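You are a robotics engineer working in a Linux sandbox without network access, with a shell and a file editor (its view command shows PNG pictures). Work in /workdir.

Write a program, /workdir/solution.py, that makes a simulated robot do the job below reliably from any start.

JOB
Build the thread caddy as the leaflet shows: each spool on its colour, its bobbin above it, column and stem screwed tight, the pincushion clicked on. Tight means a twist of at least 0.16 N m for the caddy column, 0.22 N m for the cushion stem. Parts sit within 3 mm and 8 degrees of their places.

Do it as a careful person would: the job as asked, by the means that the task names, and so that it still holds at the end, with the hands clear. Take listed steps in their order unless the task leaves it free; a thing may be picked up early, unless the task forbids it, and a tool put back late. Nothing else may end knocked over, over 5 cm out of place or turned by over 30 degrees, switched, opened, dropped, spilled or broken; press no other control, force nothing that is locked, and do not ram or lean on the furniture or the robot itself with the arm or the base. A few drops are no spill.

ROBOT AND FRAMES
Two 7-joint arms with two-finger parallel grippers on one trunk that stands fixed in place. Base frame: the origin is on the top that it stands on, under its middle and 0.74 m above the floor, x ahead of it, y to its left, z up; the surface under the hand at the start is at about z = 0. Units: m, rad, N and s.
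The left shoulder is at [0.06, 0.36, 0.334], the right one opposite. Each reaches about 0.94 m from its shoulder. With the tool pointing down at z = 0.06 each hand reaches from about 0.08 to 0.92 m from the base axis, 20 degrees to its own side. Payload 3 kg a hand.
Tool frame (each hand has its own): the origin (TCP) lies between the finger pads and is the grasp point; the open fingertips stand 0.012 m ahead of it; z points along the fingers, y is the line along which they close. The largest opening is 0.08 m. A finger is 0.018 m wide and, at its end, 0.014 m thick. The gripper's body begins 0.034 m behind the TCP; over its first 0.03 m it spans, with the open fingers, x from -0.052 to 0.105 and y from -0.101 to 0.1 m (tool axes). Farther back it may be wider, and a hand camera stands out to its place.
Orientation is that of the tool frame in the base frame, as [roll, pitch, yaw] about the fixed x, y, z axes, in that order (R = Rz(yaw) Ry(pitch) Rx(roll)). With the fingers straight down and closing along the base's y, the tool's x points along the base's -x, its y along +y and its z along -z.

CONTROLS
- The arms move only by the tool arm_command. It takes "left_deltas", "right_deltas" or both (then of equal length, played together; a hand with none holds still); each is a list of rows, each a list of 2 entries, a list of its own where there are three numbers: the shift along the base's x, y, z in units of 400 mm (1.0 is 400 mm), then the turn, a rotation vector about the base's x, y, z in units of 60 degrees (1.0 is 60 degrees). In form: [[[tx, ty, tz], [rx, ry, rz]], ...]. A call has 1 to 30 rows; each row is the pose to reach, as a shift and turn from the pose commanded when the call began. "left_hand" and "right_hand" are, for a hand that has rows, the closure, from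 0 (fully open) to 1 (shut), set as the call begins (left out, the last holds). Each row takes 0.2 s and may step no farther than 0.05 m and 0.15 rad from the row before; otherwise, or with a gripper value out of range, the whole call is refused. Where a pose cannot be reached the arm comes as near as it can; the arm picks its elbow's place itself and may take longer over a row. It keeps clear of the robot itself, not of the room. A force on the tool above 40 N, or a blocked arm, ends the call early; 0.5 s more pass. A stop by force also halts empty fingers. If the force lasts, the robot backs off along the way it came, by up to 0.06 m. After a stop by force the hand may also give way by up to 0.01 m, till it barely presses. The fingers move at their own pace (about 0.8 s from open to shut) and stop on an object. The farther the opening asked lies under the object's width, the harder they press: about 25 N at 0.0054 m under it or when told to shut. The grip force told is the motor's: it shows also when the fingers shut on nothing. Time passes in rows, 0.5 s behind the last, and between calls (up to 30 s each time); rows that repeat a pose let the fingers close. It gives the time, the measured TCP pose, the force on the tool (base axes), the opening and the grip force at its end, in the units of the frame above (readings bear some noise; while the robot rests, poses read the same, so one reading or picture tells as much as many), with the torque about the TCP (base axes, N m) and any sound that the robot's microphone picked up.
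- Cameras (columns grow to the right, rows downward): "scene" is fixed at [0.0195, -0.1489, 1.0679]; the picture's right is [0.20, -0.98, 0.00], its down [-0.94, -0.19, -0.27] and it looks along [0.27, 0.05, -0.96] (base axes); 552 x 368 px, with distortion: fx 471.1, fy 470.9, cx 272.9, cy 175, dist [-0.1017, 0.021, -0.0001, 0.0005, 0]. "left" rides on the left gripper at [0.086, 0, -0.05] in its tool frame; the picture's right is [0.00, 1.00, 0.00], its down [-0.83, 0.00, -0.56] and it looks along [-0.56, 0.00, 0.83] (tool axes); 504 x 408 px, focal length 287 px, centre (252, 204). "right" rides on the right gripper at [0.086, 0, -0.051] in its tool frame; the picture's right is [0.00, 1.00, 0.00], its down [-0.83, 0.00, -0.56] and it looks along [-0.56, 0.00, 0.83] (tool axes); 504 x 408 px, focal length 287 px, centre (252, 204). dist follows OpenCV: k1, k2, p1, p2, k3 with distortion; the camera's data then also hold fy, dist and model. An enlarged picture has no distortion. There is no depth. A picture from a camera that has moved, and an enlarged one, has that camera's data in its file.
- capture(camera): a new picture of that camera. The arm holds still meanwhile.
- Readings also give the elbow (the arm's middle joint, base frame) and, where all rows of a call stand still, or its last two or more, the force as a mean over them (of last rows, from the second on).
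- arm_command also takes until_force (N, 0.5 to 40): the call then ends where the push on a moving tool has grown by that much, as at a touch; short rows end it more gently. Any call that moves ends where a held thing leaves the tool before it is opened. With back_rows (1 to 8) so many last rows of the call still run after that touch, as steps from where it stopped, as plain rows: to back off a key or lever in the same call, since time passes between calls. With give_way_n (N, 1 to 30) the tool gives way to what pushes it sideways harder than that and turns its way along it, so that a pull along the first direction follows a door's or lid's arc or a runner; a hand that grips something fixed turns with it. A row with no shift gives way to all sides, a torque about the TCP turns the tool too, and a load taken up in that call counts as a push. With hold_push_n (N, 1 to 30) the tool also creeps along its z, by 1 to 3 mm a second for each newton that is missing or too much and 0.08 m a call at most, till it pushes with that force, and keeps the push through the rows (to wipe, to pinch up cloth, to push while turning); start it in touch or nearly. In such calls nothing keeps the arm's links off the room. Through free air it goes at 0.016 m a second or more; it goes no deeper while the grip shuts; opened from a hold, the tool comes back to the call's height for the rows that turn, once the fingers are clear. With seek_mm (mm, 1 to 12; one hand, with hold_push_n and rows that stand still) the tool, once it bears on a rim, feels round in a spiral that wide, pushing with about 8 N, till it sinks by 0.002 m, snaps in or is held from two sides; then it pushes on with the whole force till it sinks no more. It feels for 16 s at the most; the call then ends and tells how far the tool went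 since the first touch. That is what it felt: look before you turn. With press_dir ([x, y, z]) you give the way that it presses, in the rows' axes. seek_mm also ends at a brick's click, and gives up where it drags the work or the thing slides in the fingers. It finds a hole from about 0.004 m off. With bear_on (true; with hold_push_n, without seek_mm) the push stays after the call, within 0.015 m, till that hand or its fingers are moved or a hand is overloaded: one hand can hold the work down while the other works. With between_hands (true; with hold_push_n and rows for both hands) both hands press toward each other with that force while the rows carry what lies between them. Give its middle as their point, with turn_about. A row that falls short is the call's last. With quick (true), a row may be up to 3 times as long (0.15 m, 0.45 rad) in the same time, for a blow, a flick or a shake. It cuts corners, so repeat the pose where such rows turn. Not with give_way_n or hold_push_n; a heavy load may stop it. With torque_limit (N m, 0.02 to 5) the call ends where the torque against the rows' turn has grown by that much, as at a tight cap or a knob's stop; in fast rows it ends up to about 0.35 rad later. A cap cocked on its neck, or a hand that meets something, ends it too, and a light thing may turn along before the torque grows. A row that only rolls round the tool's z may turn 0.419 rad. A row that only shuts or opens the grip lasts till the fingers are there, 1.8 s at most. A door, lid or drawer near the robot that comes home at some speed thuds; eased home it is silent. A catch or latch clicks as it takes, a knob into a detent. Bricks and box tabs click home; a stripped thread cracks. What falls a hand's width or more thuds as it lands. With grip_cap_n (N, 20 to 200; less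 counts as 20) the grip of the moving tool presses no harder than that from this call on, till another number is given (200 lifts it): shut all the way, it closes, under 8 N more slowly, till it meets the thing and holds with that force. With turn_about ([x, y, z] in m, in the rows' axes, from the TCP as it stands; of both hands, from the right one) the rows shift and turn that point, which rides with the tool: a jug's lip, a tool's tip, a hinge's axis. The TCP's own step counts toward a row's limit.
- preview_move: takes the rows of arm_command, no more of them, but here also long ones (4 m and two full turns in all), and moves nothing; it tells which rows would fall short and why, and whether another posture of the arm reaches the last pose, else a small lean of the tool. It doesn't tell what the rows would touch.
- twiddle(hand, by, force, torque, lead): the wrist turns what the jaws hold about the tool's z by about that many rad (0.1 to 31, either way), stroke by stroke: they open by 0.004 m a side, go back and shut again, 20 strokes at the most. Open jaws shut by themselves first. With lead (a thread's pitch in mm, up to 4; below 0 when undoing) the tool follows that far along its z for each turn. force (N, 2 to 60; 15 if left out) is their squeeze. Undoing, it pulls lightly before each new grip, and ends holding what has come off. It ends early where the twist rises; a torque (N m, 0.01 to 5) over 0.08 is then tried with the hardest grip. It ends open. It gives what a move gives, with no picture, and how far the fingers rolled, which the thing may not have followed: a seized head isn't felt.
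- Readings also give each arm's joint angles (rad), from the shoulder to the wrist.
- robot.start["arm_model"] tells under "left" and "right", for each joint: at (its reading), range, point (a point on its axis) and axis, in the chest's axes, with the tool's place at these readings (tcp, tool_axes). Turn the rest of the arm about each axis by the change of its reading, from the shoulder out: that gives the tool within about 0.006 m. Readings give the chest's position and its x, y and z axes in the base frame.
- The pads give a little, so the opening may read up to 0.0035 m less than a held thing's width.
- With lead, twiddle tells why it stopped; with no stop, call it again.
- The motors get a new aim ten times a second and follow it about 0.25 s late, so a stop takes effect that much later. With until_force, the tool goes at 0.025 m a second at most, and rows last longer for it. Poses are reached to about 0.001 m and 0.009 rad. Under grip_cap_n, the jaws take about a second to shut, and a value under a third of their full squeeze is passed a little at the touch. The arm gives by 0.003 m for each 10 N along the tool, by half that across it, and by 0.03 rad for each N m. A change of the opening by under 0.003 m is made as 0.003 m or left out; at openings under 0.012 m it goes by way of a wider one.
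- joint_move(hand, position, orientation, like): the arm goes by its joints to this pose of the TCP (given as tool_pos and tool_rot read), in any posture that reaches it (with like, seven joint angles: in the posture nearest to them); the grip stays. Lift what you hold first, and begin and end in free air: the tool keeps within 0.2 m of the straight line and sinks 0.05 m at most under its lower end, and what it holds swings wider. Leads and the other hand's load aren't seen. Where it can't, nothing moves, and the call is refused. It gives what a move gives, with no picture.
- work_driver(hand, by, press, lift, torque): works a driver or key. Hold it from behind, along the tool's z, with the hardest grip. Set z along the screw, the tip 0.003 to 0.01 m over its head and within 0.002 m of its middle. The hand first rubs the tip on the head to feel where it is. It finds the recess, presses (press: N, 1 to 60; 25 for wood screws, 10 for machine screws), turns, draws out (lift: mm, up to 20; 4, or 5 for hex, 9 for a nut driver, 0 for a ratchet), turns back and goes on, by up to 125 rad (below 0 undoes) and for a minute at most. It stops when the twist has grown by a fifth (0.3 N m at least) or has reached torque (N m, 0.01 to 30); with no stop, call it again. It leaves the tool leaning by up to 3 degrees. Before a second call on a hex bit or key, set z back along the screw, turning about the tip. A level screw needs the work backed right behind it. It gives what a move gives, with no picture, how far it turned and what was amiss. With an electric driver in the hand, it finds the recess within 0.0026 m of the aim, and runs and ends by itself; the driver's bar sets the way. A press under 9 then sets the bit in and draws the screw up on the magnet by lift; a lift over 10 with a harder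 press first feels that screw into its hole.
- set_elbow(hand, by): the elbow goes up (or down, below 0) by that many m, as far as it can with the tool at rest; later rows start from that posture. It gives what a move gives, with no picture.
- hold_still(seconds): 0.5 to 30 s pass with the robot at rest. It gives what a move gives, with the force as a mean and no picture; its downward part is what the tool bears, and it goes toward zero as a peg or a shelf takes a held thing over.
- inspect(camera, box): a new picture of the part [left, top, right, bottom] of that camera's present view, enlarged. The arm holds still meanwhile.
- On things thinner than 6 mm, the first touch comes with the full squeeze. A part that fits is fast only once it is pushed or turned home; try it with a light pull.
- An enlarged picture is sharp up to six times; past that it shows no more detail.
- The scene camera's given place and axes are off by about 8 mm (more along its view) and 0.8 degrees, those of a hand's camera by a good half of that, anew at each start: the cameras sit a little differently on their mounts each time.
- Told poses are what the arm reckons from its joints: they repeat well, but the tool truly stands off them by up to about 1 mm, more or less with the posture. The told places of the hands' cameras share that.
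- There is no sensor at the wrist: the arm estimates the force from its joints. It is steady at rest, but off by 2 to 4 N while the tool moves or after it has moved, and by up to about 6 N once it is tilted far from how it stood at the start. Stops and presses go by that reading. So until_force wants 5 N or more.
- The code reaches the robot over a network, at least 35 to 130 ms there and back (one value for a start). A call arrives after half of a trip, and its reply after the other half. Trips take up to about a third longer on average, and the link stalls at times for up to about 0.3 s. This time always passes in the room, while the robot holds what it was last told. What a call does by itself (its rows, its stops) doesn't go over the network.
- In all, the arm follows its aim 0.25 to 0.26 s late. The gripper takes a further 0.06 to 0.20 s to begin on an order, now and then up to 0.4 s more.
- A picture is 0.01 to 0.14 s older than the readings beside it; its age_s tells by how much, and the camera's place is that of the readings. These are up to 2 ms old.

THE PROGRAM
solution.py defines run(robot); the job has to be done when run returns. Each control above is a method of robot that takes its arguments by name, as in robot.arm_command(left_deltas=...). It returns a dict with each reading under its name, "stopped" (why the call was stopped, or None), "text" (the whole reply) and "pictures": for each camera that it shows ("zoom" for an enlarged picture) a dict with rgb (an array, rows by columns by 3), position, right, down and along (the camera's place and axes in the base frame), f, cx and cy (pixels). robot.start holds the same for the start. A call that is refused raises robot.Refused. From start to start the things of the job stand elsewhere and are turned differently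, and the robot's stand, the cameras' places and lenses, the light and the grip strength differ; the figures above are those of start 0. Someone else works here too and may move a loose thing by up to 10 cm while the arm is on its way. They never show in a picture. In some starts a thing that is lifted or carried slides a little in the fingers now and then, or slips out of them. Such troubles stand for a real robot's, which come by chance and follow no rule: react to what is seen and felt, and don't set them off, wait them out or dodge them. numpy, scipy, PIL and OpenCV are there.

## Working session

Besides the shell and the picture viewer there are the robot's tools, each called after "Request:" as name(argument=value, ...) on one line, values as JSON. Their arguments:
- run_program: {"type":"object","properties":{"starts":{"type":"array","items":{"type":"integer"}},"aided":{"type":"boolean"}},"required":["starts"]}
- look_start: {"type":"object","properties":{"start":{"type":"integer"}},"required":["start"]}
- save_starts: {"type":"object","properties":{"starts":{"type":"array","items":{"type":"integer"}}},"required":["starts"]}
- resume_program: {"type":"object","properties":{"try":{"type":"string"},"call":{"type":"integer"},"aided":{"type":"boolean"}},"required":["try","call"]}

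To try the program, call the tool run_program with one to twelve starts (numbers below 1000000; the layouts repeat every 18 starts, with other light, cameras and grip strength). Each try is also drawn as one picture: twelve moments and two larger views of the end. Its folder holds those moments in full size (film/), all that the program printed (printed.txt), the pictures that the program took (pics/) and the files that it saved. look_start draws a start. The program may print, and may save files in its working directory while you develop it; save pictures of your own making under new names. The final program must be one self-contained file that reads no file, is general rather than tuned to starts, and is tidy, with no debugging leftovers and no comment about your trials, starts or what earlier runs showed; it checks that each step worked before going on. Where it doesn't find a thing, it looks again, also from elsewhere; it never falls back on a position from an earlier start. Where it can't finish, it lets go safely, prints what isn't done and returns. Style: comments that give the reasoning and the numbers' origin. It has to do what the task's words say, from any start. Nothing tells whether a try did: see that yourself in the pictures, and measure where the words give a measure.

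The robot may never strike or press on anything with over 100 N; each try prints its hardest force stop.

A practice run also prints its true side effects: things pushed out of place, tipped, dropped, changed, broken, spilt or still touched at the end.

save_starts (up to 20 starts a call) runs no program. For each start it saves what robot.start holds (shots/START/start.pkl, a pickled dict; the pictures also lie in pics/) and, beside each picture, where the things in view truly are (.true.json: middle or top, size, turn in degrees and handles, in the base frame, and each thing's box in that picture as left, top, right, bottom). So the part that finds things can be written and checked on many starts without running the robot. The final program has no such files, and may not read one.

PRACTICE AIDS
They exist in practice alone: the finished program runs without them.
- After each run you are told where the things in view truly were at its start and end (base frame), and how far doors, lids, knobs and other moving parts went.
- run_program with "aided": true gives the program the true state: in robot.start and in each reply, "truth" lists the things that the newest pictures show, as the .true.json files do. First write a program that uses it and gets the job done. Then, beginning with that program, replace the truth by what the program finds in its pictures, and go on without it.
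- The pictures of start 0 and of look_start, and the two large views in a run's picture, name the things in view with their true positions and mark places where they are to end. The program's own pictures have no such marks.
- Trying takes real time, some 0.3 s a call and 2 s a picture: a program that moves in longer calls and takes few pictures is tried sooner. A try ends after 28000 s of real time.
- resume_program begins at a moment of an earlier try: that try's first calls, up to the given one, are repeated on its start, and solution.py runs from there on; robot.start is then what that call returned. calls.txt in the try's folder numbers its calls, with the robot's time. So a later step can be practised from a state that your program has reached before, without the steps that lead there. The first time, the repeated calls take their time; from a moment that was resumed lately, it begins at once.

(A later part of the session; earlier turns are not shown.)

```bash
cd /workdir && cat src/80_job.py
```

```text
# ---------------------------------------------------------------- handling

# Where a part misses its pin, it is tried this far to each side: bore and chamfer forgive 1.7 mm.
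PECKS = [0 * Z, 0 * Z, *(1.5 * MM * toward(a) for a in np.radians([0, 180, 90, 270]))]


@contextmanager
def attempt(way):
    """An approach that ends in a setback is shunned from then on."""
    way.arm.shunned.append(way.tool)
    yield way.arm
    way.arm.shunned.pop()


def withdraw(way):
    arm = way.arm
    arm.move(Pose(at_height(arm.aim.p, max(arm.aim.p[2], arm.chain.pose(way.above).p[2])), arm.aim.R))


def grip(part, way):
    arm = way.arm
    arm.other.park()
    part.pose = planned = way.tool * way.hold
    arm.set_gap(opening(part))
    with attempt(way):
        arm.travel(way.above)
        locate(arm, part, 0.010)
        if part.apart(part.pose, planned) > 6 * MM:
            raise Setback(f"the {part.name} has been moved")
        tool = part.pose * way.hold.inverse()
        arm.check_way(arm.line(tool))
        # A second look from just above it is sharper, and shows whether it is still there.
        near = (part.pose(part.skin)[:, 2].max() + 0.025 - tool.p[2]) * Z
        arm.descend(tool.shifted(near))
        locate(arm, part, 0.003)
        tool = part.pose * way.hold.inverse()
        arm.settle(tool.shifted(near - 0.008 * Z))
        arm.descend(tool)
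        arm.set_gap(0)
        arm.load, arm.hold, arm.heard, part.pose = part, arm.tool.inverse() * part.pose, "", None
        arm.check_grip()


def let_go(arm, part, place):
    arm.set_gap(opening(part))
    arm.load, part.pose = None, place


def destination(arm, spot, wanted):
    """Where the load goes (None for its place) and by which approach. If it can't
    get where it was meant to go as it is held now, it is set down for a new grip."""
    first, arms = [spot] if spot or arm.load is wanted else [], [arm, arm.other]
    for spot in first + free_spots(arms, arm.load)[:25] + beds(arms, arm.load):
        if way := way_to_put(arm, arm.load, arm.hold, spot, 2 * WORST):
            return spot, way
    raise Setback(f"there is no way to put the {arm.load.name} anywhere")


def deliver(arm, spot, wanted):
    """Carries the load over its destination and puts it there, planning anew whenever it has slid."""
    part = arm.load
    arm.other.park()
    measure_hold(arm)
    for _ in range(6):
        spot, way = destination(arm, spot, wanted)
        with attempt(way):
            arm.travel(way.above)
        measure_hold(arm)
        if as_planned(way) and (set_down(way, spot) if spot else put_on(way)):
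            return withdraw(way)
    raise Setback(f"the {part.name} keeps sliding in the fingers")


def as_planned(way):
    return way.arm.load.apart(way.arm.hold, way.hold) < 3 * MM


def set_down(way, spot):
    arm = way.arm
    spot = Pose(spot.p, (way.tool * way.hold).R)
    tool = tool_for(arm, spot).shifted(way.drop * Z)
    with attempt(way):
        arm.check_way(arm.line(tool))
    arm.descend(tool.shifted(0.012 * Z))
    if arm.feel(tool.shifted(-0.5 * MM * Z), 3 * MM) > 4 * MM:
        raise Setback(f"the spot for the {arm.load.name} is not free")
    let_go(arm, arm.load, spot)
    return True


def put_on(way):
    """Brings the load onto the tip of its pin and then home. Tells False if it slid before that."""
    arm, part = way.arm, way.arm.load
    # On the tip it stops with 4.6 mm or more left to go. Past it, a part goes all
    # the way, but one with a thread or a catch only until 3 mm are left.
    missed = 3.9 * MM if part.kind in FASTENED else 2.2 * MM
    for peck in PECKS:
        over = tool_for(arm, part.home).shifted((part.pin + LOOK_RISE) * Z)
        pose = lookout(arm, over, part.home(circle(5 * MM, part.pin, 8)), arm.scene.near(part.home.p, part.anchor))
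        with attempt(way):
            arm.check_way(arm.line(pose))
        arm.move(pose)
        measure_hold(arm)
        if not as_planned(way):
            return False
        measure_anchor(arm, part)
        tool = tool_for(arm, part.home).shifted(peck)
        if norm((tool.p - arm.aim.p)[:2]) > 5 * MM:
            arm.move(Pose(at_height(tool.p, arm.aim.p[2]), tool.R))
        with attempt(way):
            arm.check_way(arm.line(tool.shifted(way.drop * Z)))
        arm.settle(tool.shifted((part.pin + 3 * MM) * Z))
        if arm.feel(tool.shifted((part.pin - 6 * MM) * Z), 1.5 * MM) < missed:
            seat(arm, tool.shifted(way.drop * Z))
            return True
        arm.move(tool.shifted((part.pin + LOOK_RISE) * Z))
    arm.shunned.append(way.tool)
    raise Setback(f"the {part.name} does not find its pin")


def seat(arm, tool):
    """Takes a load that is on its pin the rest of the way, toward this tool pose, and lets it go."""
    part = arm.load
    try:
        if part.kind in SCREWS:
            screw(arm)
        elif part.kind in FASTENED:
            click(arm)
        else:
            arm.feel(tool)  # should it bind on the way, it slides the rest once it is let go
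    finally:
        let_go(arm, part, part.home)  # in any case, or the hand might lift the whole caddy by it
    arm.move(arm.aim.shifted(max(0.04, part.pin) * Z))
    check_seat(arm, part)


def screw(arm):
    """Both threads are M8, with a pitch of 1.25 mm, and take about four turns."""
    def twiddle(by, torque):
        reply = arm.call("twiddle", hand=arm.hand, by=by, force=20, torque=torque, lead=1.25)
        arm.aim = arm.tool
        return "rose to the torque" in (reply["stopped"] or "")

    part = arm.load
    arm.press(6)
    if not any(twiddle(30, SCREWS[part.kind]) for _ in range(4)):
        raise Setback(f"the {part.name} does not get tight")
    # The twist builds up over the last 50 degrees. One more stroke takes up the rest of
    # them; else the stem would later turn the column on, and the tier with it.
    twiddle(1, 0.32)


def click(arm):
    """Presses ever harder until the catch is heard, then eases off so that the arm won't spring down."""
    def clicked(force):
        arm.press(force)
        return "snap" in arm.heard or "click" in arm.heard

    done = any(clicked(force) for force in (12, 18, 24, 30, 30))
    arm.press(4)
    if not done:
        raise Setback("the cushion does not click on")


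# ---------------------------------------------------------------- the job

# Places of the TCP, heading and pitch from which the cameras see the whole table
# from two sides, well above the leaflet.
STATIONS = {"left": (((0.40, 0.45, 0.36), 0, -0.45), ((0.40, 0.12, 0.36), 0, -0.45),
                     ((0.42, 0.00, 0.37), np.pi, -0.15), ((0.42, 0.40, 0.37), np.pi, -0.15)),
            "right": (((0.40, -0.30, 0.36), 0, -0.45), ((0.40, 0.00, 0.36), 0, -0.45),
                      ((0.42, 0.20, 0.37), np.pi, -0.15), ((0.42, -0.25, 0.37), np.pi, -0.15))}


class Job:
    def __init__(self, robot):
        readings = dict(robot.start)
        self.scene = Scene()
        self.arms = left, right = [Arm(robot, hand, readings, self.scene) for hand in HANDS]
        left.other, right.other = right, left

    @property
    def holder(self):
        return next((arm for arm in self.arms if arm.load), None)

    @property
    def missing(self):
        return [p for p in self.scene.parts if p.pose is None and all(arm.load is not p for arm in self.arms)]

    def visit(self, arm, posture):
        """Takes the arm to the posture, if there is one; the other arm makes way."""
        if posture is not None:
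            arm.other.park()
            arm.travel(posture)
        return posture is not None

    def overview(self, arm):
        views = []
        for place, heading, pitch in STATIONS[arm.hand]:
            postures = arm.chain.postures(Pose(place, hand_axes(heading, pitch)))
            self.visit(arm, postures[arm.chain.strain(postures).argmin()])
            views.append(arm.look())
        return views

    def survey(self):
        """The first look at the table, which also calibrates the hands' cameras on the base."""
        scene, base = self.scene, self.scene.base
        for arm in self.arms:
            arm.rise()
        views = {arm: self.overview(arm) for arm in self.arms}
        everything = sum(views.values(), [])
        scene.find_base(everything)
        for arm in self.arms:
            arm.mount, base.pose = calibrate(views[arm], base)
        scene.find_trays(everything)
        # Near views from four sides tell a shift of the camera from a turn of it.
        for arm in reversed(self.arms):
            for heading in np.radians([180, 90, 0, -90]):
                if self.visit(arm, viewpoint(arm, base.pose([0.04 * Z]), 0.24, heading + np.radians([0, -30, 30]))):
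                    views[arm].append(arm.look(base.pose(base.skin)))
            arm.mount, base.pose = calibrate(views[arm], base)
        scene.find_parts(everything)
        self.search(everything)

    def close_up(self, points, others):
        """Brings a camera close to the points, in clear view of them, and gives its arm; or None."""
        arms = sorted(self.arms, key=lambda arm: (arm.load is not None, norm(arm.tool.p - points[0])))
        for distance, arm in itertools.product((0.2, 0.24, 0.3, 0.38), arms):
            if self.visit(arm, viewpoint(arm, points, distance, HEADINGS[::3], others)):
                return arm
        return None

    def follow_hunches(self, views, kind, tried):
        """From afar a fallen part shows too few edges to be sure of, so each likely place is looked at closely."""
        scene, wanted = self.scene, [p for p in self.missing if p.kind == kind]
        for hunch in scene.hunches(views, wanted) if wanted else ():
            part, middle, others = wanted[0], hunch(wanted[0].middle), scene.near(hunch.p)
            if any(part.apart(hunch, pose) < 6 * MM for pose in tried) or any(o.covers(middle) for o in others):
                continue
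            tried.append(hunch)
            if arm := self.close_up(middle + circle(0.008, 0, 4), others):
                view = arm.look(surroundings(part, hunch))
                if pose := recognise(view, part, hunch, others + arm.carried):
                    scene.assign([view], wanted, [pose])
            if not (wanted := [p for p in wanted if p.pose is None]):
                break

    def search(self, views):
        """Finds the missing parts by these views, or else from more places, near the base first."""
        targets = [np.array([[x, y, 0]]) for x in (0.1, 0.3, 0.5) for y in np.arange(-0.6, 0.61, 0.2)]
        targets.sort(key=lambda target: norm(target[0] - self.scene.base.pose.p))
        tried = {kind: [] for kind in LARGE_FIRST}
        for batch in (targets[:7], targets[7:14], targets[14:], []):
            for kind in LARGE_FIRST:
                self.follow_hunches(views, kind, tried[kind])
            if not self.missing:
                return
            views = [arm.look() for arm, side in zip(self.arms, (1, -1)) for target in batch
                     if side * (target[0, 1] - 0.01) > 0 and self.visit(arm, viewpoint(arm, target, 0.3, HEADINGS[::4]))]

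    def recover(self, wanted):
        """After a setback nothing is taken for granted: not the grip, nor any loose thing's place."""
        self.arms[0].call("hold_still", seconds=1.0)
        for arm in self.arms:
            with suppress(Setback):
                arm.check_grip()
        if wanted in self.missing:
            wanted.pose = wanted.home  # it may have slid down its pin, so the hands keep clear until that is known
        for arm in self.arms:
            arm.rise()
        views = sum((self.overview(arm) for arm in self.arms), [])
        self.scene.check(views)
        # From afar, a bare dot can pass for a part on its pin.
        if wanted.on_pin and (arm := self.close_up(top_of(wanted), self.scene.near(wanted.home.p, wanted))):
            wanted.pose = look_at_pin(arm, wanted)
        self.search(views)

    def advance(self, part):
        """One transfer toward fitting the part."""
        if self.holder:
            return deliver(self.holder, None, part)
        if part.pose is None:
            raise Setback(f"the {part.name} is not to be found")
        if part.on_pin:
            return self.complete(part)
        transfer = plan(self.arms, part)
        if transfer is None:
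            raise Setback(f"no grip reaches the {part.name}")
        grip(transfer.part, transfer.take)
        withdraw(transfer.take)
        deliver(transfer.take.arm, transfer.spot, part)

    def complete(self, part):
        """Finishes a part that was left on its pin. It isn't lifted, for it may have taken hold."""
        if part.kind not in FASTENED and part.apart(part.pose, part.home) < 2.5 * MM:
            part.pose, part.fitted = Pose(part.home.p, part.pose.R), True
            return
        ways = ways_to_take(self.arms, part, TILTS[:1] if part.kind in SCREWS else TILTS)
        if not ways:
            raise Setback(f"no grip reaches the {part.name}")
        arm = ways[0].arm
        grip(part, ways[0])
        seat(arm, arm.aim.shifted((part.home.p - (arm.tool * arm.hold).p)[2] * Z))
        withdraw(ways[0])

    def fit(self, part):
        """Tells whether the part got to its place. A hard one takes up to five transfers; the
        rest are spare, unless it keeps ending in the same way."""
        troubled, reasons = False, []
        for _ in range(14):
            try:
                if not self.scene.surveyed:
                    self.survey()
                elif troubled:
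                    self.recover(part)
                troubled = False
                self.advance(part)
            except Setback as setback:
                print(f"{part.name}: {setback}")
                troubled = troubled or not isinstance(setback, Detour)
                reasons.append(str(setback))
            if part.fitted or (len(reasons) >= 4 and len(set(reasons[-4:])) == 1):
                break
        return part.fitted

    def finish(self):
        """Sets down whatever is still held, and takes the hands out of the way."""
        for arm in self.arms:
            try:
                if arm.load:
                    deliver(arm, None, None)
                arm.park()
            except Setback as setback:
                print(f"{arm.hand} arm: {setback}")


def run(robot):
    job = Job(robot)
    for part in job.scene.parts:
        if not job.fit(part):
            break
    job.finish()
    undone = [part.name for part in job.scene.parts if not part.fitted]
    print("Not done: " + ", ".join(undone) if undone else "The caddy is built.")
```

```bash
cd /workdir && cat src/20_view.py src/30_find.py
```

```text
# ---------------------------------------------------------------- measuring in pictures

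class View:
    """A picture with the camera's pose, corrected by the hand's calibrated mount."""

    def __init__(self, picture, hand, tool, gap, mount):
        self.rgb, self.hand, self.tool, self.gap = picture["rgb"], hand, tool, gap
        self.f = picture["f"]
        self.centre = np.array([picture["cx"], picture["cy"]]) - 0.5  # pixel i is centred on i + 0.5
        self.size = np.array(self.rgb.shape[1::-1])
        axes = Rotation.from_matrix(np.c_[picture["right"], picture["down"], picture["along"]]).as_matrix()
        self.told = Pose(picture["position"], axes)
        self.set_mount(mount)
        # On a log scale an edge is as strong in shade as in the light.
        self.log = cv2.GaussianBlur(np.log(self.rgb.astype(np.float32) + 25), (0, 0), 1.0)
        self._field = None

    def set_mount(self, mount):
        self.camera = self.told * Pose(mount[:3], turn(mount[3:]))
        self.eye = self.camera.p

    def project(self, points):
        q = self.camera.local(points)
        return self.centre + self.f * q[..., :2] / np.maximum(q[..., 2:], 1e-3)

    def ray(self, pixel):
        q = (np.asarray(pixel, float) - self.centre) / self.f
        return unit(np.concatenate([q, np.ones_like(q[..., :1])], -1) @ self.camera.R.T)

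    def on_level(self, pixel, z):
        ray = self.ray(pixel)
        return self.eye + ray * (z - self.eye[2]) / np.minimum(ray[..., 2:], -1e-3)

    def pixel_size(self, points):
        return np.maximum(self.camera.local(points)[..., 2], 1e-3) / self.f

    def shows(self, points, others=()):
        """Which points lie in the picture and are covered by neither a finger nor one of the others."""
        pixel = self.project(points)
        seen = np.all((pixel > 4) & (pixel < self.size - 5), -1) & (self.camera.local(points)[..., 2] > 0.02)
        eye = self.tool.local(self.eye)
        ray = self.tool.local(points) - eye + 1e-9
        for low, high in finger_boxes(self.gap):
            a, b = (low - 1.5 * MM - eye) / ray, (high + 1.5 * MM - eye) / ray
            enter, leave = np.minimum(a, b).max(-1), np.maximum(a, b).min(-1)
            seen &= (enter > leave) | (enter > 1)
        for other in others:
            seen[seen] = ~other.hides(points[seen], self.eye, other.pose, 0.8 * MM)
        return seen

    def colours(self, points):
        return sample(self.rgb, self.project(points)).astype(float)

    @property
    def field(self):
        if self._field is None:
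            self._field = edge_field(self.log)
        return self._field


def sample(image, pixels):
    """Bilinear samples at an array of pixel places (column, row) of any shape."""
    flat = np.asarray(pixels, np.float32).reshape(-1, 2)
    rows = np.pad(flat, ((0, 64 - len(flat) % 64), (0, 0))).reshape(-1, 64, 2)
    out = cv2.remap(image, rows, None, cv2.INTER_LINEAR, borderMode=cv2.BORDER_REPLICATE)
    return out.reshape(-1, *image.shape[2:])[:len(flat)].reshape(*np.shape(pixels)[:-1], *image.shape[2:])


def edge_field(log):
    """Each pixel's edge direction as a doubled angle, of length 1 at a clear edge
    and 0 on a plain face. Texture averages out in it and contrast does not count."""
    gx, gy = (cv2.Sobel(log, -1, *order, ksize=3, scale=1 / 8) for order in ((1, 0), (0, 1)))
    xx, xy, yy = dot(gx, gx), dot(gx, gy), dot(gy, gy)
    return np.dstack([xx - yy, 2 * xy]) / (xx + yy + 0.025 ** 2)[..., None]


def doubled(normals):
    return np.stack([normals[..., 0] ** 2 - normals[..., 1] ** 2, 2 * normals[..., 0] * normals[..., 1]], -1)


def outline(view, part, pose, others=()):
    """The part's edges that the view shows: points in the part, pixels, normals in the picture."""
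    step = max(1.0 * MM, 3 * view.pixel_size(pose.p))
    points, tangents = part.edges(pose, view.eye, step)
    seen = view.shows(pose(points), others)
    points, tangents = points[seen], tangents[seen]
    pixels = view.project(pose(points))
    along = unit(view.project(pose(points + 0.1 * MM * tangents)) - pixels)
    return points, pixels, along[:, ::-1] * [1, -1]


def agreement(view, part, pose, others=()):
    """How well the picture's edges bear out this pose: near 0 by chance, 0.5 to 0.9 if right."""
    _, pixels, normals = outline(view, part, pose, others)
    return dot(sample(view.field, pixels), doubled(normals)).mean() if len(pixels) >= 12 else 0.0


def evidence(view, part, pose, shifts, others):
    """For each shift of the pose, the agreement above chance summed along the outline.
    Unlike the mean, it does not favour a pose that hides its faint edges."""
    points, pixels, normals = outline(view, part, pose, others)
    once = np.unique(np.round(pixels / 4), axis=0, return_index=True)[1]
    pixels = view.project(pose(points[once]) + shifts[:, None])
    return (dot(sample(view.field, pixels), doubled(normals[once])) - 0.2).sum(1)


def match(view, part, pose, window, others=()):
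    """For each model point the nearest clear edge along its normal, within the window (m)."""
    points, pixels, normals = outline(view, part, pose, others)
    if not len(points):
        return points, pixels, normals
    reach = max(2.0, window / view.pixel_size(pose(points.mean(0))))
    offsets = np.arange(-np.ceil(reach) - 1, np.ceil(reach) + 1.1, 0.5)
    across = pixels[:, None] + offsets[:, None] * normals[:, None]
    along = normals[:, None, ::-1] * [1, -1]
    profile = sum(sample(view.log, across + k * along) for k in (-1, 0, 1)) / 3
    slope = norm(profile[:, 2:] - profile[:, :-2])
    before, here, after = slope[:, :-2], slope[:, 1:-1], slope[:, 2:]
    offsets = offsets[2:-2]
    merit = (here >= before) * (here > after) * here / (here + 0.04) * np.exp(-0.7 * (offsets / reach) ** 2)
    row, best = np.arange(len(points)), merit.argmax(1)
    a, b, c = before[row, best], here[row, best], after[row, best]
    found = offsets[best] + 0.25 * (a - c) / np.minimum(a - 2 * b + c, -1e-9)
    good = merit[row, best] > 0.22
    return points[good], (pixels + found[:, None] * normals)[good], normals[good]


def misses(view, pose, matches):
    """Distances (m) between the model's edges and the picture's."""
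    points, pixels, normals = matches
    return dot(view.project(pose(points)) - pixels, normals) * view.pixel_size(pose(points))


def fit(views, part, guess, spread, others=(), prior=None, axes=np.eye(3), window=1.5 * MM):
    """Refines a pose until the model's edges lie on the pictures'. spread gives,
    in the given axes, how far each shift and turn may be expected from prior."""
    prior = prior or guess
    scale = np.kron(np.eye(2), axes) * np.asarray(spread)
    pose = guess
    for width in np.geomspace(window, 0.4 * MM, 5):
        found = [match(v, part, pose, width, others) for v in views]
        count = sum(len(m[0]) for m in found)
        if count < 10:
            break
        for _ in range(3):
            error = np.concatenate([misses(v, pose, m) for v, m in zip(views, found)])
            slopes = np.array([np.concatenate([misses(v, pose.nudged(1e-5 * e), m) for v, m in zip(views, found)])
                               - error for e in np.eye(6)]).T / 1e-5
            # Neighbouring points err alike, so all together count as 30 of 0.1 mm each.
            weight = 30 / count / (0.1 * MM) ** 2 / (1 + (error / (0.3 * width)) ** 2) ** 2
            off, J = prior.way_to(pose), slopes @ scale
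            normal = J.T @ (weight[:, None] * J) + np.eye(6)
            pose = prior.nudged(scale @ np.linalg.solve(normal, J.T @ (weight * (slopes @ off - error))))
    return pose


def measure(view, part, expected, guesses, shifts, spread, others=(), axes=np.eye(3)):
    """The pose that the picture bears out best. Edges lie so close together that a fit can
    lock on the wrong ones, so it starts from the likeliest of all guesses and shifts."""
    rated = []
    for guess in guesses:
        merits = evidence(view, part, guess, shifts, others)
        rated.append((merits.max(), guess.shifted(shifts[merits.argmax()])))
    starts = [expected, *(pose for _, pose in sorted(rated, key=lambda r: -r[0])[:4])]
    poses = [fit([view], part, start, spread, others, expected, axes, 0.8 * MM) for start in starts]
    merits = [evidence(view, part, pose, np.zeros((1, 3)), others)[0] for pose in poses]
    merits[0] *= 1.04  # in a close call, nothing has moved
    return poses[np.argmax(merits)]


def lattice(reach, *steps):
    """All shifts that are whole numbers of these step vectors, each out to the reach."""
    counts = [np.arange(-(reach // norm(step)), reach // norm(step) + 1) for step in steps]
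    return np.stack(np.meshgrid(*counts), -1).reshape(-1, len(steps)) @ np.array(steps)


# ---------------------------------------------------------------- finding things

def search(view, part, rests, count):
    """Hints (score, pose) where the part may rest in one of these attitudes. The
    picture is laid flat on the level of the part's top outline, where that outline
    has the same shape everywhere, and is correlated with it."""
    level = rests[0](part.middle if rests[0].lies else part.face * Z)[2]
    height = view.eye[2] - level
    size = max(0.5 * MM, 0.9 * height / view.f, part.radius / 45)
    corners = view.on_level(CORNERS[:4, 1:] * view.size, level)[:, :2]
    low = np.maximum(corners.min(0), view.eye[:2] - 1.4 * height)
    shape = ((np.minimum(corners.max(0), view.eye[:2] + 1.4 * height) - low) / size).astype(int)
    if shape.min() < 8:
        return []
    lens = np.array([[view.f, 0, view.centre[0]], [0, view.f, view.centre[1]], [0, 0, 1]])
    warp = lens @ view.camera.R.T @ np.c_[size * X, size * Y, np.r_[low, level] - view.eye]
    smooth = cv2.GaussianBlur(view.log, (0, 0), max(0.1, 0.5 * size * view.f / height - 0.4))
    flat = cv2.warpPerspective(smooth, warp, tuple(shape), flags=cv2.INTER_LINEAR | cv2.WARP_INVERSE_MAP,
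                               borderValue=(np.nan,) * 3)
    field, scores = np.nan_to_num(edge_field(flat)), []
    for rest in rests:
        points, tangents = part.edges(rest, 10 * Z, size / 2)
        on_level = np.abs(rest(points)[:, 2] - level) < 3.5 * MM
        points, tangents = rest(points[on_level])[:, :2], unit((tangents[on_level] @ rest.R.T)[:, :2])
        n = int(np.abs(points).max() / size) + 2
        cell = np.round(points / size).astype(int) + n
        stencil = np.zeros((2 * n + 1, 2 * n + 1, 2), np.float32)
        np.add.at(stencil, (cell[:, 1], cell[:, 0]), -doubled(tangents) / len(points))
        scores.append(cv2.matchTemplate(np.pad(field, ((n, n), (n, n), (0, 0))), stencil, cv2.TM_CCORR))
    best, which = np.max(scores, 0), np.argmax(scores, 0)
    apart = np.ones((int(part.radius / size) | 1,) * 2)
    peaks = np.argwhere((best == cv2.dilate(best, apart)) & (best > 0.2))
    peaks = peaks[np.argsort(-best[tuple(peaks.T)])[:count]]
    return [(best[i, j], rests[which[i, j]].shifted(np.r_[low + size * np.array([j, i]), 0])) for i, j in peaks]


def support(views, part, pose, others):
    """The agreement of the better half of the views that show enough of the part."""
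    scores = np.array([agreement(v, part, pose, others) for v in views])
    scores = np.sort(scores[scores != 0])[::-1]
    return scores[:len(scores) // 2 + 1].mean() if len(scores) else 0.0


def confirm(views, part, pose, others):
    """Refines a rough pose in all the views that show it; gives its support and the pose."""
    showing = [v for v in views if v.shows(pose(part.middle)[None])[0]]
    near = [o for o in others if norm(o.pose.p - pose.p) < 0.2]
    pose = fit(showing, part, pose, [4 * MM, 4 * MM, 2 * MM, 0, 0, 0.15], near, window=3 * MM)
    return support(showing, part, pose, near), pose


def find(views, part, rests, others, count=1):
    """The best borne-out poses (support, pose) of things of this shape, clear of the others."""
    clusters = []
    for score, pose in sorted((h for v in views for h in search(v, part, rests, 2 * count + 4)), key=lambda h: -h[0]):
        if not any(o.covers(pose(part.middle)) for o in others):
            near = [c for c in clusters if norm(c[1](part.middle) - pose(part.middle)) < part.radius / 2]
            if near:
                near[0][0] += score
            else:
                clusters.append([score, pose])
    found = []
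    for _, pose in sorted(clusters, key=lambda c: -c[0])[:count + 5]:
        found.append(confirm(views, part, pose, others))
    found.sort(key=lambda f: -f[0])
    middles = [pose(part.middle) for _, pose in found]
    return [f for i, f in enumerate(found) if all(norm(middles[i] - m) > part.radius for m in middles[:i])][:count]


def upright(yaws=(0,), z=0.002):
    return [Pose(z * Z, spin(Z, yaw)) for yaw in yaws]


def standing(part):
    return upright(np.radians(np.arange(0, 120, 8)) if part.keyed else (0,))


def fallen(part):
    """The ways in which it can lie on its side. It rests on its two widest
    rings, so the stem's cap lifts its axis by 8 degrees."""
    if part.kind in ("tier", "cushion"):
        return []
    slope, yaws = (0.14 if part.kind == "stem" else 0.0), np.radians(np.arange(0, 180 if part.colour else 360, 10))
    poses = [Pose(0 * Z, spin(Z, yaw) @ spin(Y, np.pi / 2 - slope)) for yaw in yaws]
    return [resting(part, pose.shifted(-pose(part.middle)), 0.002) for pose in poses]


def resting(part, pose, level):
    return pose.shifted((level - pose(part.skin)[:, 2].min()) * Z)


def tint(views, points, normals, others=()):
    """The median colour at points of a surface, from the views that face them
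    well enough, scaled so that brightness drops out."""
    rgb = [np.zeros((0, 3))]
    for view in views:
        facing = points[dot(unit(view.eye - points), normals) > 0.3]
        rgb.append(view.colours(facing[view.shows(facing, others)]))
    rgb = np.vstack(rgb)
    return np.median(rgb / (rgb.max(1, keepdims=True) + 1), 0) if len(rgb) else np.full(3, np.nan)


def thread_tint(views, part, pose, others):
    """A bobbin's ends have its colour; a spool shows it only on its side."""
    if part.kind == "bobbin":
        points = np.vstack([circle(6.7 * MM, h) for h in (0, part.length)])
        normals = np.repeat([-Z, Z], len(points) // 2, 0)
    else:
        points = np.vstack([circle(14 * MM, h * MM) for h in (16, 22, 28, 34)])
        normals = unit(points * [1, 1, 0])
    return tint(views, pose(points), normals @ pose.R.T, others)


def unlike(tints, colours):
    """A table of how unlike each tint is to each colour. Sheen whitens a thread
    by its angle to the camera, so the hue counts for more than the saturation."""
    def code(rgb):
        chroma = np.asarray(rgb) @ np.array([[1, 0], [-0.5, 0.866], [-0.5, -0.866]])
        return np.c_[unit(chroma), norm(chroma)]
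    return np.nan_to_num(norm(code(tints)[:, None] - code([TINTS[c] for c in colours])) ** 2, nan=1.0)


def by_dots(views, pose, pegs):
    """A base or tier fits its outline at several turns; the dots' colours tell the right one."""
    tints = [tint(views, pose(at + circle(8 * MM, 0)), Z) for at in pegs.values()]
    misfit = [np.trace(unlike(np.roll(tints, -k, 0), pegs)) for k in range(len(pegs))]
    return pose * Pose(0 * Z, spin(Z, 2 * np.pi * np.argmin(misfit) / len(pegs)))


def calibrate(views, base):
    """The error of a hand camera's mount, from its pictures of the base: the shift
    and turn for which they all show the base in one place. Also gives that place."""
    sightings = []
    for view in views:
        for score, pose in search(view, base, [Pose(0 * Z, base.pose.R)], 1):
            if score > 0.45 and norm(pose.p - base.pose.p) < 0.04:
                pose = fit([view], base, pose, [0.01, 0.01, 0.01, 0.02, 0.02, 0.05], window=3 * MM)
                if agreement(view, base, pose) > 0.55:
                    sightings.append((view, match(view, base, pose, 0.5 * MM)))

    def errors(x):
        # A view is good to a thousandth of its distance; the task gives the mounts' errors as 5 mm and 0.5 degrees.
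        pose = base.pose.nudged(np.r_[x[6:9], 0, 0, x[9]])
        for view, _ in sightings:
            view.set_mount(x[:6])
        seen = [misses(view, pose, m) * np.sqrt(6 / len(m[0])) / (0.001 * norm(view.told.p - base.pose.p))
                for view, m in sightings]
        return np.concatenate([*seen, x[:3] / (5 * MM), x[3:6] / 0.009, [pose.p[2] / (0.5 * MM)]])

    x = least_squares(errors, np.zeros(10), x_scale=1e-3).x
    for view in views:
        view.set_mount(x[:6])
    return x[:6], base.pose.nudged(np.r_[x[6:9], 0, 0, x[9]])
```

```bash
cd /workdir && cat src/40_chain.py src/50_scene.py
```

```text
# ---------------------------------------------------------------- the arms' shape and reach

def angle_about(axis, a, b):
    return np.arctan2(dot(np.cross(a, b), axis), dot(a, b) - dot(a, axis) * dot(b, axis))


def two_turns(k1, k2, a, b, branch):
    """Angles for which spin(k1) spin(k2) a = b (Paden and Kahan's second problem)."""
    c, n = k1 @ k2, np.cross(k1, k2)
    u = (dot(b, k1) - c * dot(a, k2)) / (1 - c * c)
    v = (dot(a, k2) - c * dot(b, k1)) / (1 - c * c)
    w = branch * np.sqrt((dot(a, a) - u * u - v * v - 2 * u * v * c) / (n @ n))
    between = u[..., None] * k1 + v[..., None] * k2 + w[..., None] * n
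    return angle_about(k1, between, b), angle_about(k2, a, between)


class Chain:
    """An arm's kinematics, from the joint axes that robot.start tells."""

    def __init__(self, start, hand):
        model, chest = start["arm_model"][hand], np.array(start["chest position"])
        self.at = np.array(model["at"])
        self.low, self.high = np.array(model["range"]).T
        self.points, self.axes = np.array(model["point"]) + chest, unit(np.array(model["axis"]))
        self.tool = Pose(model["tcp"] + chest, Rotation.from_matrix(np.array(model["tool_axes"]).T).as_matrix())
        self.shoulder = self.points[1]

    def forward(self, q):
        """TCP, tool axes and joint points for one posture or many."""
        R, t, joints = np.eye(3), np.zeros(q.shape[:-1] + (3,)), []
        for i in range(7):
            joints.append(apply(R, self.points[i]) + t)
            R = R @ spin(self.axes[i], q[..., i] - self.at[i])
            t = joints[-1] - apply(R, self.points[i])
        return apply(R, self.tool.p) + t, R @ self.tool.R, np.stack(joints, -2)

    def pose(self, q):
        return Pose(*self.forward(q)[:2])

    def postures(self, pose):
        """All postures for a tool pose. Once the last joint is chosen, the wrist's
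        place fixes the elbow angle and the other joints follow in closed form."""
        last, wrist_branch, shoulder_branch = (
            g.ravel() for g in np.meshgrid(np.linspace(self.low[6], self.high[6], 200), [1, -1], [1, -1]))
        S, E, W, F = self.points[[1, 3, 5, 6]]
        k = self.axes
        R7 = pose.R @ self.tool.R.T
        R6 = R7 @ spin(k[6], self.at[6] - last)
        wrist = pose.p + R7 @ (F - self.tool.p) + apply(R6, W - F)
        a, b = S - E, W - E
        bend = angle_about(k[3], a, b)
        with np.errstate(invalid="ignore"):
            d4 = np.sign(bend) * np.arccos((a @ a + b @ b - norm(wrist - S) ** 2) / (2 * norm(a) * norm(b))) - bend
            R4 = spin(k[3], d4)
            d5, d6 = two_turns(k[4], k[5], apply(flip(R6), S - wrist), apply(flip(R4), a) - b, wrist_branch)
            R3 = R6 @ flip(R4 @ spin(k[4], d5) @ spin(k[5], d6))
            d1, d2 = two_turns(k[0], k[1], k[2], apply(R3, k[2]), shoulder_branch)
            d3 = angle_about(k[2], k[3], apply(flip(spin(k[0], d1) @ spin(k[1], d2)) @ R3, k[3]))
        middle = (self.low + self.high) / 2
        q = middle + wrap(np.c_[d1, d2, d3, d4, d5, d6, last - self.at[6]] + self.at - middle)
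        return q[self.slack(q) > 0.06]

    def slack(self, q):
        return np.minimum(q - self.low, self.high - q).min(-1)

    def strain(self, q):
        """0 for a relaxed posture: elbow up, wrist not rolled over, joints off their stops."""
        near_stop = np.clip(0.3 - np.minimum(q - self.low, self.high - q), 0, None)
        return 0.5 * q[..., 2] ** 2 + 0.2 * q[..., 4] ** 2 + 40 * (near_stop ** 2).sum(-1)

    def follow(self, q, pose):
        """The posture for the pose that is nearest to q; None if the arm would have to swing round."""
        postures = self.postures(pose)
        apart = norm(postures - q)
        return postures[apart.argmin()] if len(postures) and apart.min() < 1.2 else None

    def balls(self, q):
        """The links as balls (x, y, z, radius): the first seven are shoulder and upper
        arm, then come elbow, forearm and wrist. The joints' housings stand out sideways."""
        _, R, joints = self.forward(q)
        S, knuckle, E, W, F = joints[[1, 2, 3, 5, 6]]
        across, turned = [], np.eye(3)
        for axis, angle in zip(self.axes, q - self.at):
            across.append(turned @ axis)
            turned = turned @ spin(axis, angle)
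        limbs = ((S - 0.072 * across[1], S + 0.072 * across[1], 0.058, 3), (0.75 * S + 0.25 * knuckle, knuckle, 0.06, 4),
                 (E - 0.055 * across[3], E + 0.055 * across[3], 0.058, 2), (E, W + 0.078 * across[5], 0.053, 7),
                 (0.5 * (E + W), W, 0.05, 4), (F - 0.107 * R[:, 2], F, 0.048, 3))
        return np.array([(*(a + (b - a) * k / (n - 1)), r) for a, b, r, n in limbs for k in range(n)])


# The hand in tool axes, measured in side views: palm, the box on its back,
# the slanted camera in two steps, its bar and the wrist's flange with its handle.
HAND_BOXES = np.array([[(-0.020, -0.101, -0.105), (0.020, 0.101, -0.034)],
                       [(-0.052, -0.016, -0.085), (-0.020, 0.016, -0.045)],
                       [(0.072, -0.020, -0.085), (0.108, 0.020, -0.058)],
                       [(0.072, -0.020, -0.058), (0.099, 0.020, -0.050)],
                       [(0.020, -0.008, -0.100), (0.080, 0.008, -0.064)],
                       [(-0.045, -0.105, -0.160), (0.045, 0.105, -0.100)]])
AMPLE = 0.04  # more room than this makes no difference


def hand_boxes(gap):
    return np.vstack([HAND_BOXES, finger_boxes(gap)])


def lowest(tool, boxes):
    return (tool.p[2] + np.where(CORNERS, boxes[:, 1:], boxes[:, :1]) @ tool.R[2]).min()


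def clearance(tool, boxes, balls, floor=-1.0):
    """Least distance, up to AMPLE, from boxes in tool axes to the balls and the floor."""
    bottom = lowest(tool, boxes)
    balls = balls[balls[:, 2] + balls[:, 3] > bottom - AMPLE]
    centres = np.ascontiguousarray(tool.local(balls[:, :3]).T, np.float32)
    middle, half = boxes.mean(1).astype(np.float32), ((boxes[:, 1] - boxes[:, 0]) / 2).astype(np.float32)
    outside = np.maximum(np.abs(centres - middle[..., None]) - half[..., None], 0)
    distance = np.sqrt(np.einsum("bin,bin->bn", outside, outside).min(0)) - balls[:, 3]
    return min(bottom - floor, distance.min(initial=AMPLE))


def gap_between(a, b):
    """Least distance, up to AMPLE, between two sets of balls."""
    b = b[b[:, 2] + b[:, 3] > (a[:, 2] - a[:, 3]).min() - AMPLE]
    return (cdist(a[:, :3], b[:, :3]) - a[:, 3:] - b[:, 3]).min(initial=AMPLE)


def as_balls(points, radius=0.0):
    return np.c_[points, np.full(len(points), radius)]


# ---------------------------------------------------------------- what stands on the table

TRAY_FLOOR = 0.004
LARGE_FIRST = ("tier", "stem", "column", "cushion", "spool", "bobbin")  # a large part's detail can pass for a small one
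FOUND = 0.5  # support; a part that is there has 0.6 to 0.9, a chance likeness up to 0.4
# The robot's own fixed parts: the camera post with its foot and cross bar, and the arms' pedestals.
POST = np.vstack([as_balls(Solid([(60, 0), (60, 70)]).skin(0.01)),
                  as_balls(np.linspace((-0.1, 0, 0.1), (0.06, 0, 0.1), 9), 0.04),
                  as_balls(np.linspace((-0.01, 0, 0.12), (-0.14, 0, 0.65), 19), 0.045)])
PEDESTAL = np.vstack([as_balls(Solid([(78, 0), (78, 140), (62, 165), (62, 330)], at=(0.004, 0.006, 0)).skin(0.01)),
                      as_balls(np.array(list(itertools.product(np.linspace(-0.15, 0.01, 17), (-0.087, 0.087),
                                                               (0.008, 0.02)))), 0.008),
                      as_balls(np.linspace((-0.1, 0, 0.03), (-0.03, 0, 0.05), 5), 0.07)])
# Room that the hands leave free, in a tray's axes: behind the left one for the leaflet
# (A3, leaning back at 60 degrees), beside the right one for the heap of cloth.
LEAFLET_ROOM = np.array([(0.15 + 0.5 * s + max(0, s - 0.3), y, 0.87 * min(s, 0.3))
                         for s in np.arange(0, 0.4, 0.012) for y in np.arange(-0.26, 0.35, 0.015)])
CLOTH_ROOM = Solid([(125, 0), (115, 30), (65, 115)], at=(0.105, -0.28, 0)).skin(0.012)


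class Scene:
    def __init__(self):
        self.base = Part("base")
        self.base.fitted = True
        column = Part("column", None, self.base, BASE_TOP * Z, 0.009)
        self.tier = Part("tier", None, column, COLUMN_TOP * Z, 0.034)
        stem = Part("stem", None, self.tier, HUB_TOP * Z, 0.008)
        cushion = Part("cushion", None, stem, CAP_TOP * Z, 0.008)

        def threads(anchor, pegs):
            return [Part(kind, colour, anchor, pegs[colour] + z * Z, PEG_LENGTH - z)
                    for kind, z in (("spool", 0), ("bobbin", SPOOL_LENGTH)) for colour in reversed(pegs)]

        self.parts = [column, *threads(self.base, LOWER), self.tier, stem, *threads(self.tier, UPPER), cushion]
        self.trays, self.surveyed = [], False
        self.fixed = POST

    def things(self, but=None):
        return [p for p in (self.base, *self.parts) if p.pose is not None and p is not but]

    def near(self, point, but=None):
        """The things that could cover this point from a camera."""
        return [p for p in self.things(but) if norm((p.pose.p - point)[:2]) < 0.15 + p.radius]

    def balls(self, but=None):
        return np.vstack([self.fixed, *(as_balls(p.pose(p.skin)) for p in self.things(but) + self.trays)])

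    def floor(self, point):
        inside = any(np.all(np.abs(t.pose.local(point)[:2]) < Rim.half) for t in self.trays)
        return TRAY_FLOOR if inside else 0.0

    @property
    def safe_level(self):
        """Hands travel above every loose part, since someone may have moved one."""
        if not self.surveyed:
            return 0.29  # the leaflet is the tallest thing
        return max((p.skin[:, 2].max() for p in self.parts if not p.fitted), default=0.05)

    def assembly(self, piece):
        """A piece of the caddy with all that is fitted on it, as one part."""
        whole = piece.at(piece.pose)
        whole.solids = [solid.moved(piece.pose.local(p.pose(solid.at)))
                        for p in self.things() if p.fitted and p.rests_on(piece) for solid in p.solids]
        return whole

    def move_caddy(self, piece, pose):
        """Takes a new measure of one piece of the caddy. All of it shifts along; what rests on the piece turns too."""
        old = piece.pose
        turned = spin(Z, bearing(pose.R[:, 0]) - bearing(old.R[:, 0]))
        for part in self.things():
            if part.fitted:
                R = turned if part.rests_on(piece) else np.eye(3)
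                part.pose = Pose(pose.p + R @ (part.pose.p - old.p), R @ part.pose.R)

    def find_base(self, views):
        """Finds the base anew, in the one view that shows it best: until the cameras are
        calibrated, views don't agree. If spools hide its dots, it is taken to have turned the least."""
        base, rests = self.base, upright(np.radians(np.arange(0, 72, 6)), 0)
        score, pose, view = max(((*f, v) for v in views for f in find([v], base, rests, [])),
                                key=lambda f: f[0], default=(0, None, None))
        if score < FOUND:
            raise Setback("the base is not to be seen")
        pose = Pose(at_height(pose.p, 0), pose.R)
        if any(p.fitted for p in self.parts if p.colour):
            pose = min((pose * Pose(0 * Z, spin(Z, k * 2 * np.pi / 5)) for k in range(5)),
                       key=lambda p: base.apart(p, base.pose))
        else:
            pose = by_dots([view], pose, LOWER)
        base.pose = base.pose or pose
        self.move_caddy(base, pose)

    def check(self, views):
        """Measures the base and the loose parts again, and forgets the places of those that are gone."""
        score, pose = confirm(views, self.base, self.base.pose, self.things(self.base))
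        if score > FOUND:
            self.move_caddy(self.base, Pose(at_height(pose.p, 0), pose.R))
        else:
            self.find_base(views)
        for part in self.things():
            if not (part.fitted or part.on_pin):
                score, pose = confirm(views, part, part.pose, self.things(part))
                part.pose = Pose(at_height(pose.p, part.pose.p[2]), pose.R) if score > FOUND else None

    def find_parts(self, views):
        """Finds the parts as they are laid out, standing."""
        for kind in LARGE_FIRST:
            wanted = [p for p in self.parts if p.kind == kind]
            found = find(views, wanted[0], standing(wanted[0]), self.things(), len(wanted))
            # The cushion's plain round outline needs more support: a few other things have one like it.
            self.assign(views, wanted, [pose for score, pose in found if score > (0.75 if kind == "cushion" else FOUND)])

    def hunches(self, views, wanted):
        """Poses, standing or fallen, in which these parts of one kind may be; the likeliest first."""
        part = wanted[0]
        found = [f for rests in (standing(part), fallen(part)) if rests
                 for f in find(views, part, rests, self.things(), len(wanted) + 1)]
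        return [resting(part, pose, self.floor(pose(part.middle)))
                for score, pose in sorted(found, key=lambda f: -f[0]) if score > 0.2]

    def assign(self, views, wanted, poses):
        """Tells which of these parts of one kind is in which pose, by their colours."""
        pairs = zip(poses, wanted)
        if poses and wanted[0].colour:
            twins = [wanted[0].at(pose) for pose in poses]
            tints = [thread_tint(views, t, t.pose, [o for o in self.things() + twins if o is not t]) for t in twins]
            chosen = linear_sum_assignment(unlike(tints, [p.colour for p in wanted]))
            pairs = [(poses[i], wanted[j]) for i, j in zip(*chosen)]
        for pose, part in pairs:
            pose = resting(part, pose, self.floor(min(pose(part.skin), key=lambda point: point[2])))
            part.pose = by_dots(views, pose, UPPER) if part.keyed else pose

    def find_trays(self, views):
        """The leaflet's print can pass for a tray, but only the trays flank the base."""
        tray, yaw = Part("tray"), bearing(self.base.pose.R[:, 0])
        found = find(views, tray, upright(yaw + np.radians(np.arange(-25, 26, 2.5)), 0), [self.base], 4)
        for side, room in ((1, LEAFLET_ROOM), (-1, CLOTH_ROOM)):
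            for score, pose in found:
                ahead, beside, _ = self.base.pose.local(pose.p)
                if score > 0.6 and abs(ahead) < 0.2 and 0.15 < side * beside < 0.45:
                    self.trays.append(tray.at(Pose(at_height(pose.p, 0), pose.R)))
                    self.fixed = np.vstack([self.fixed, as_balls(pose(room), 3 * MM)])
                    break
        self.surveyed = True
```

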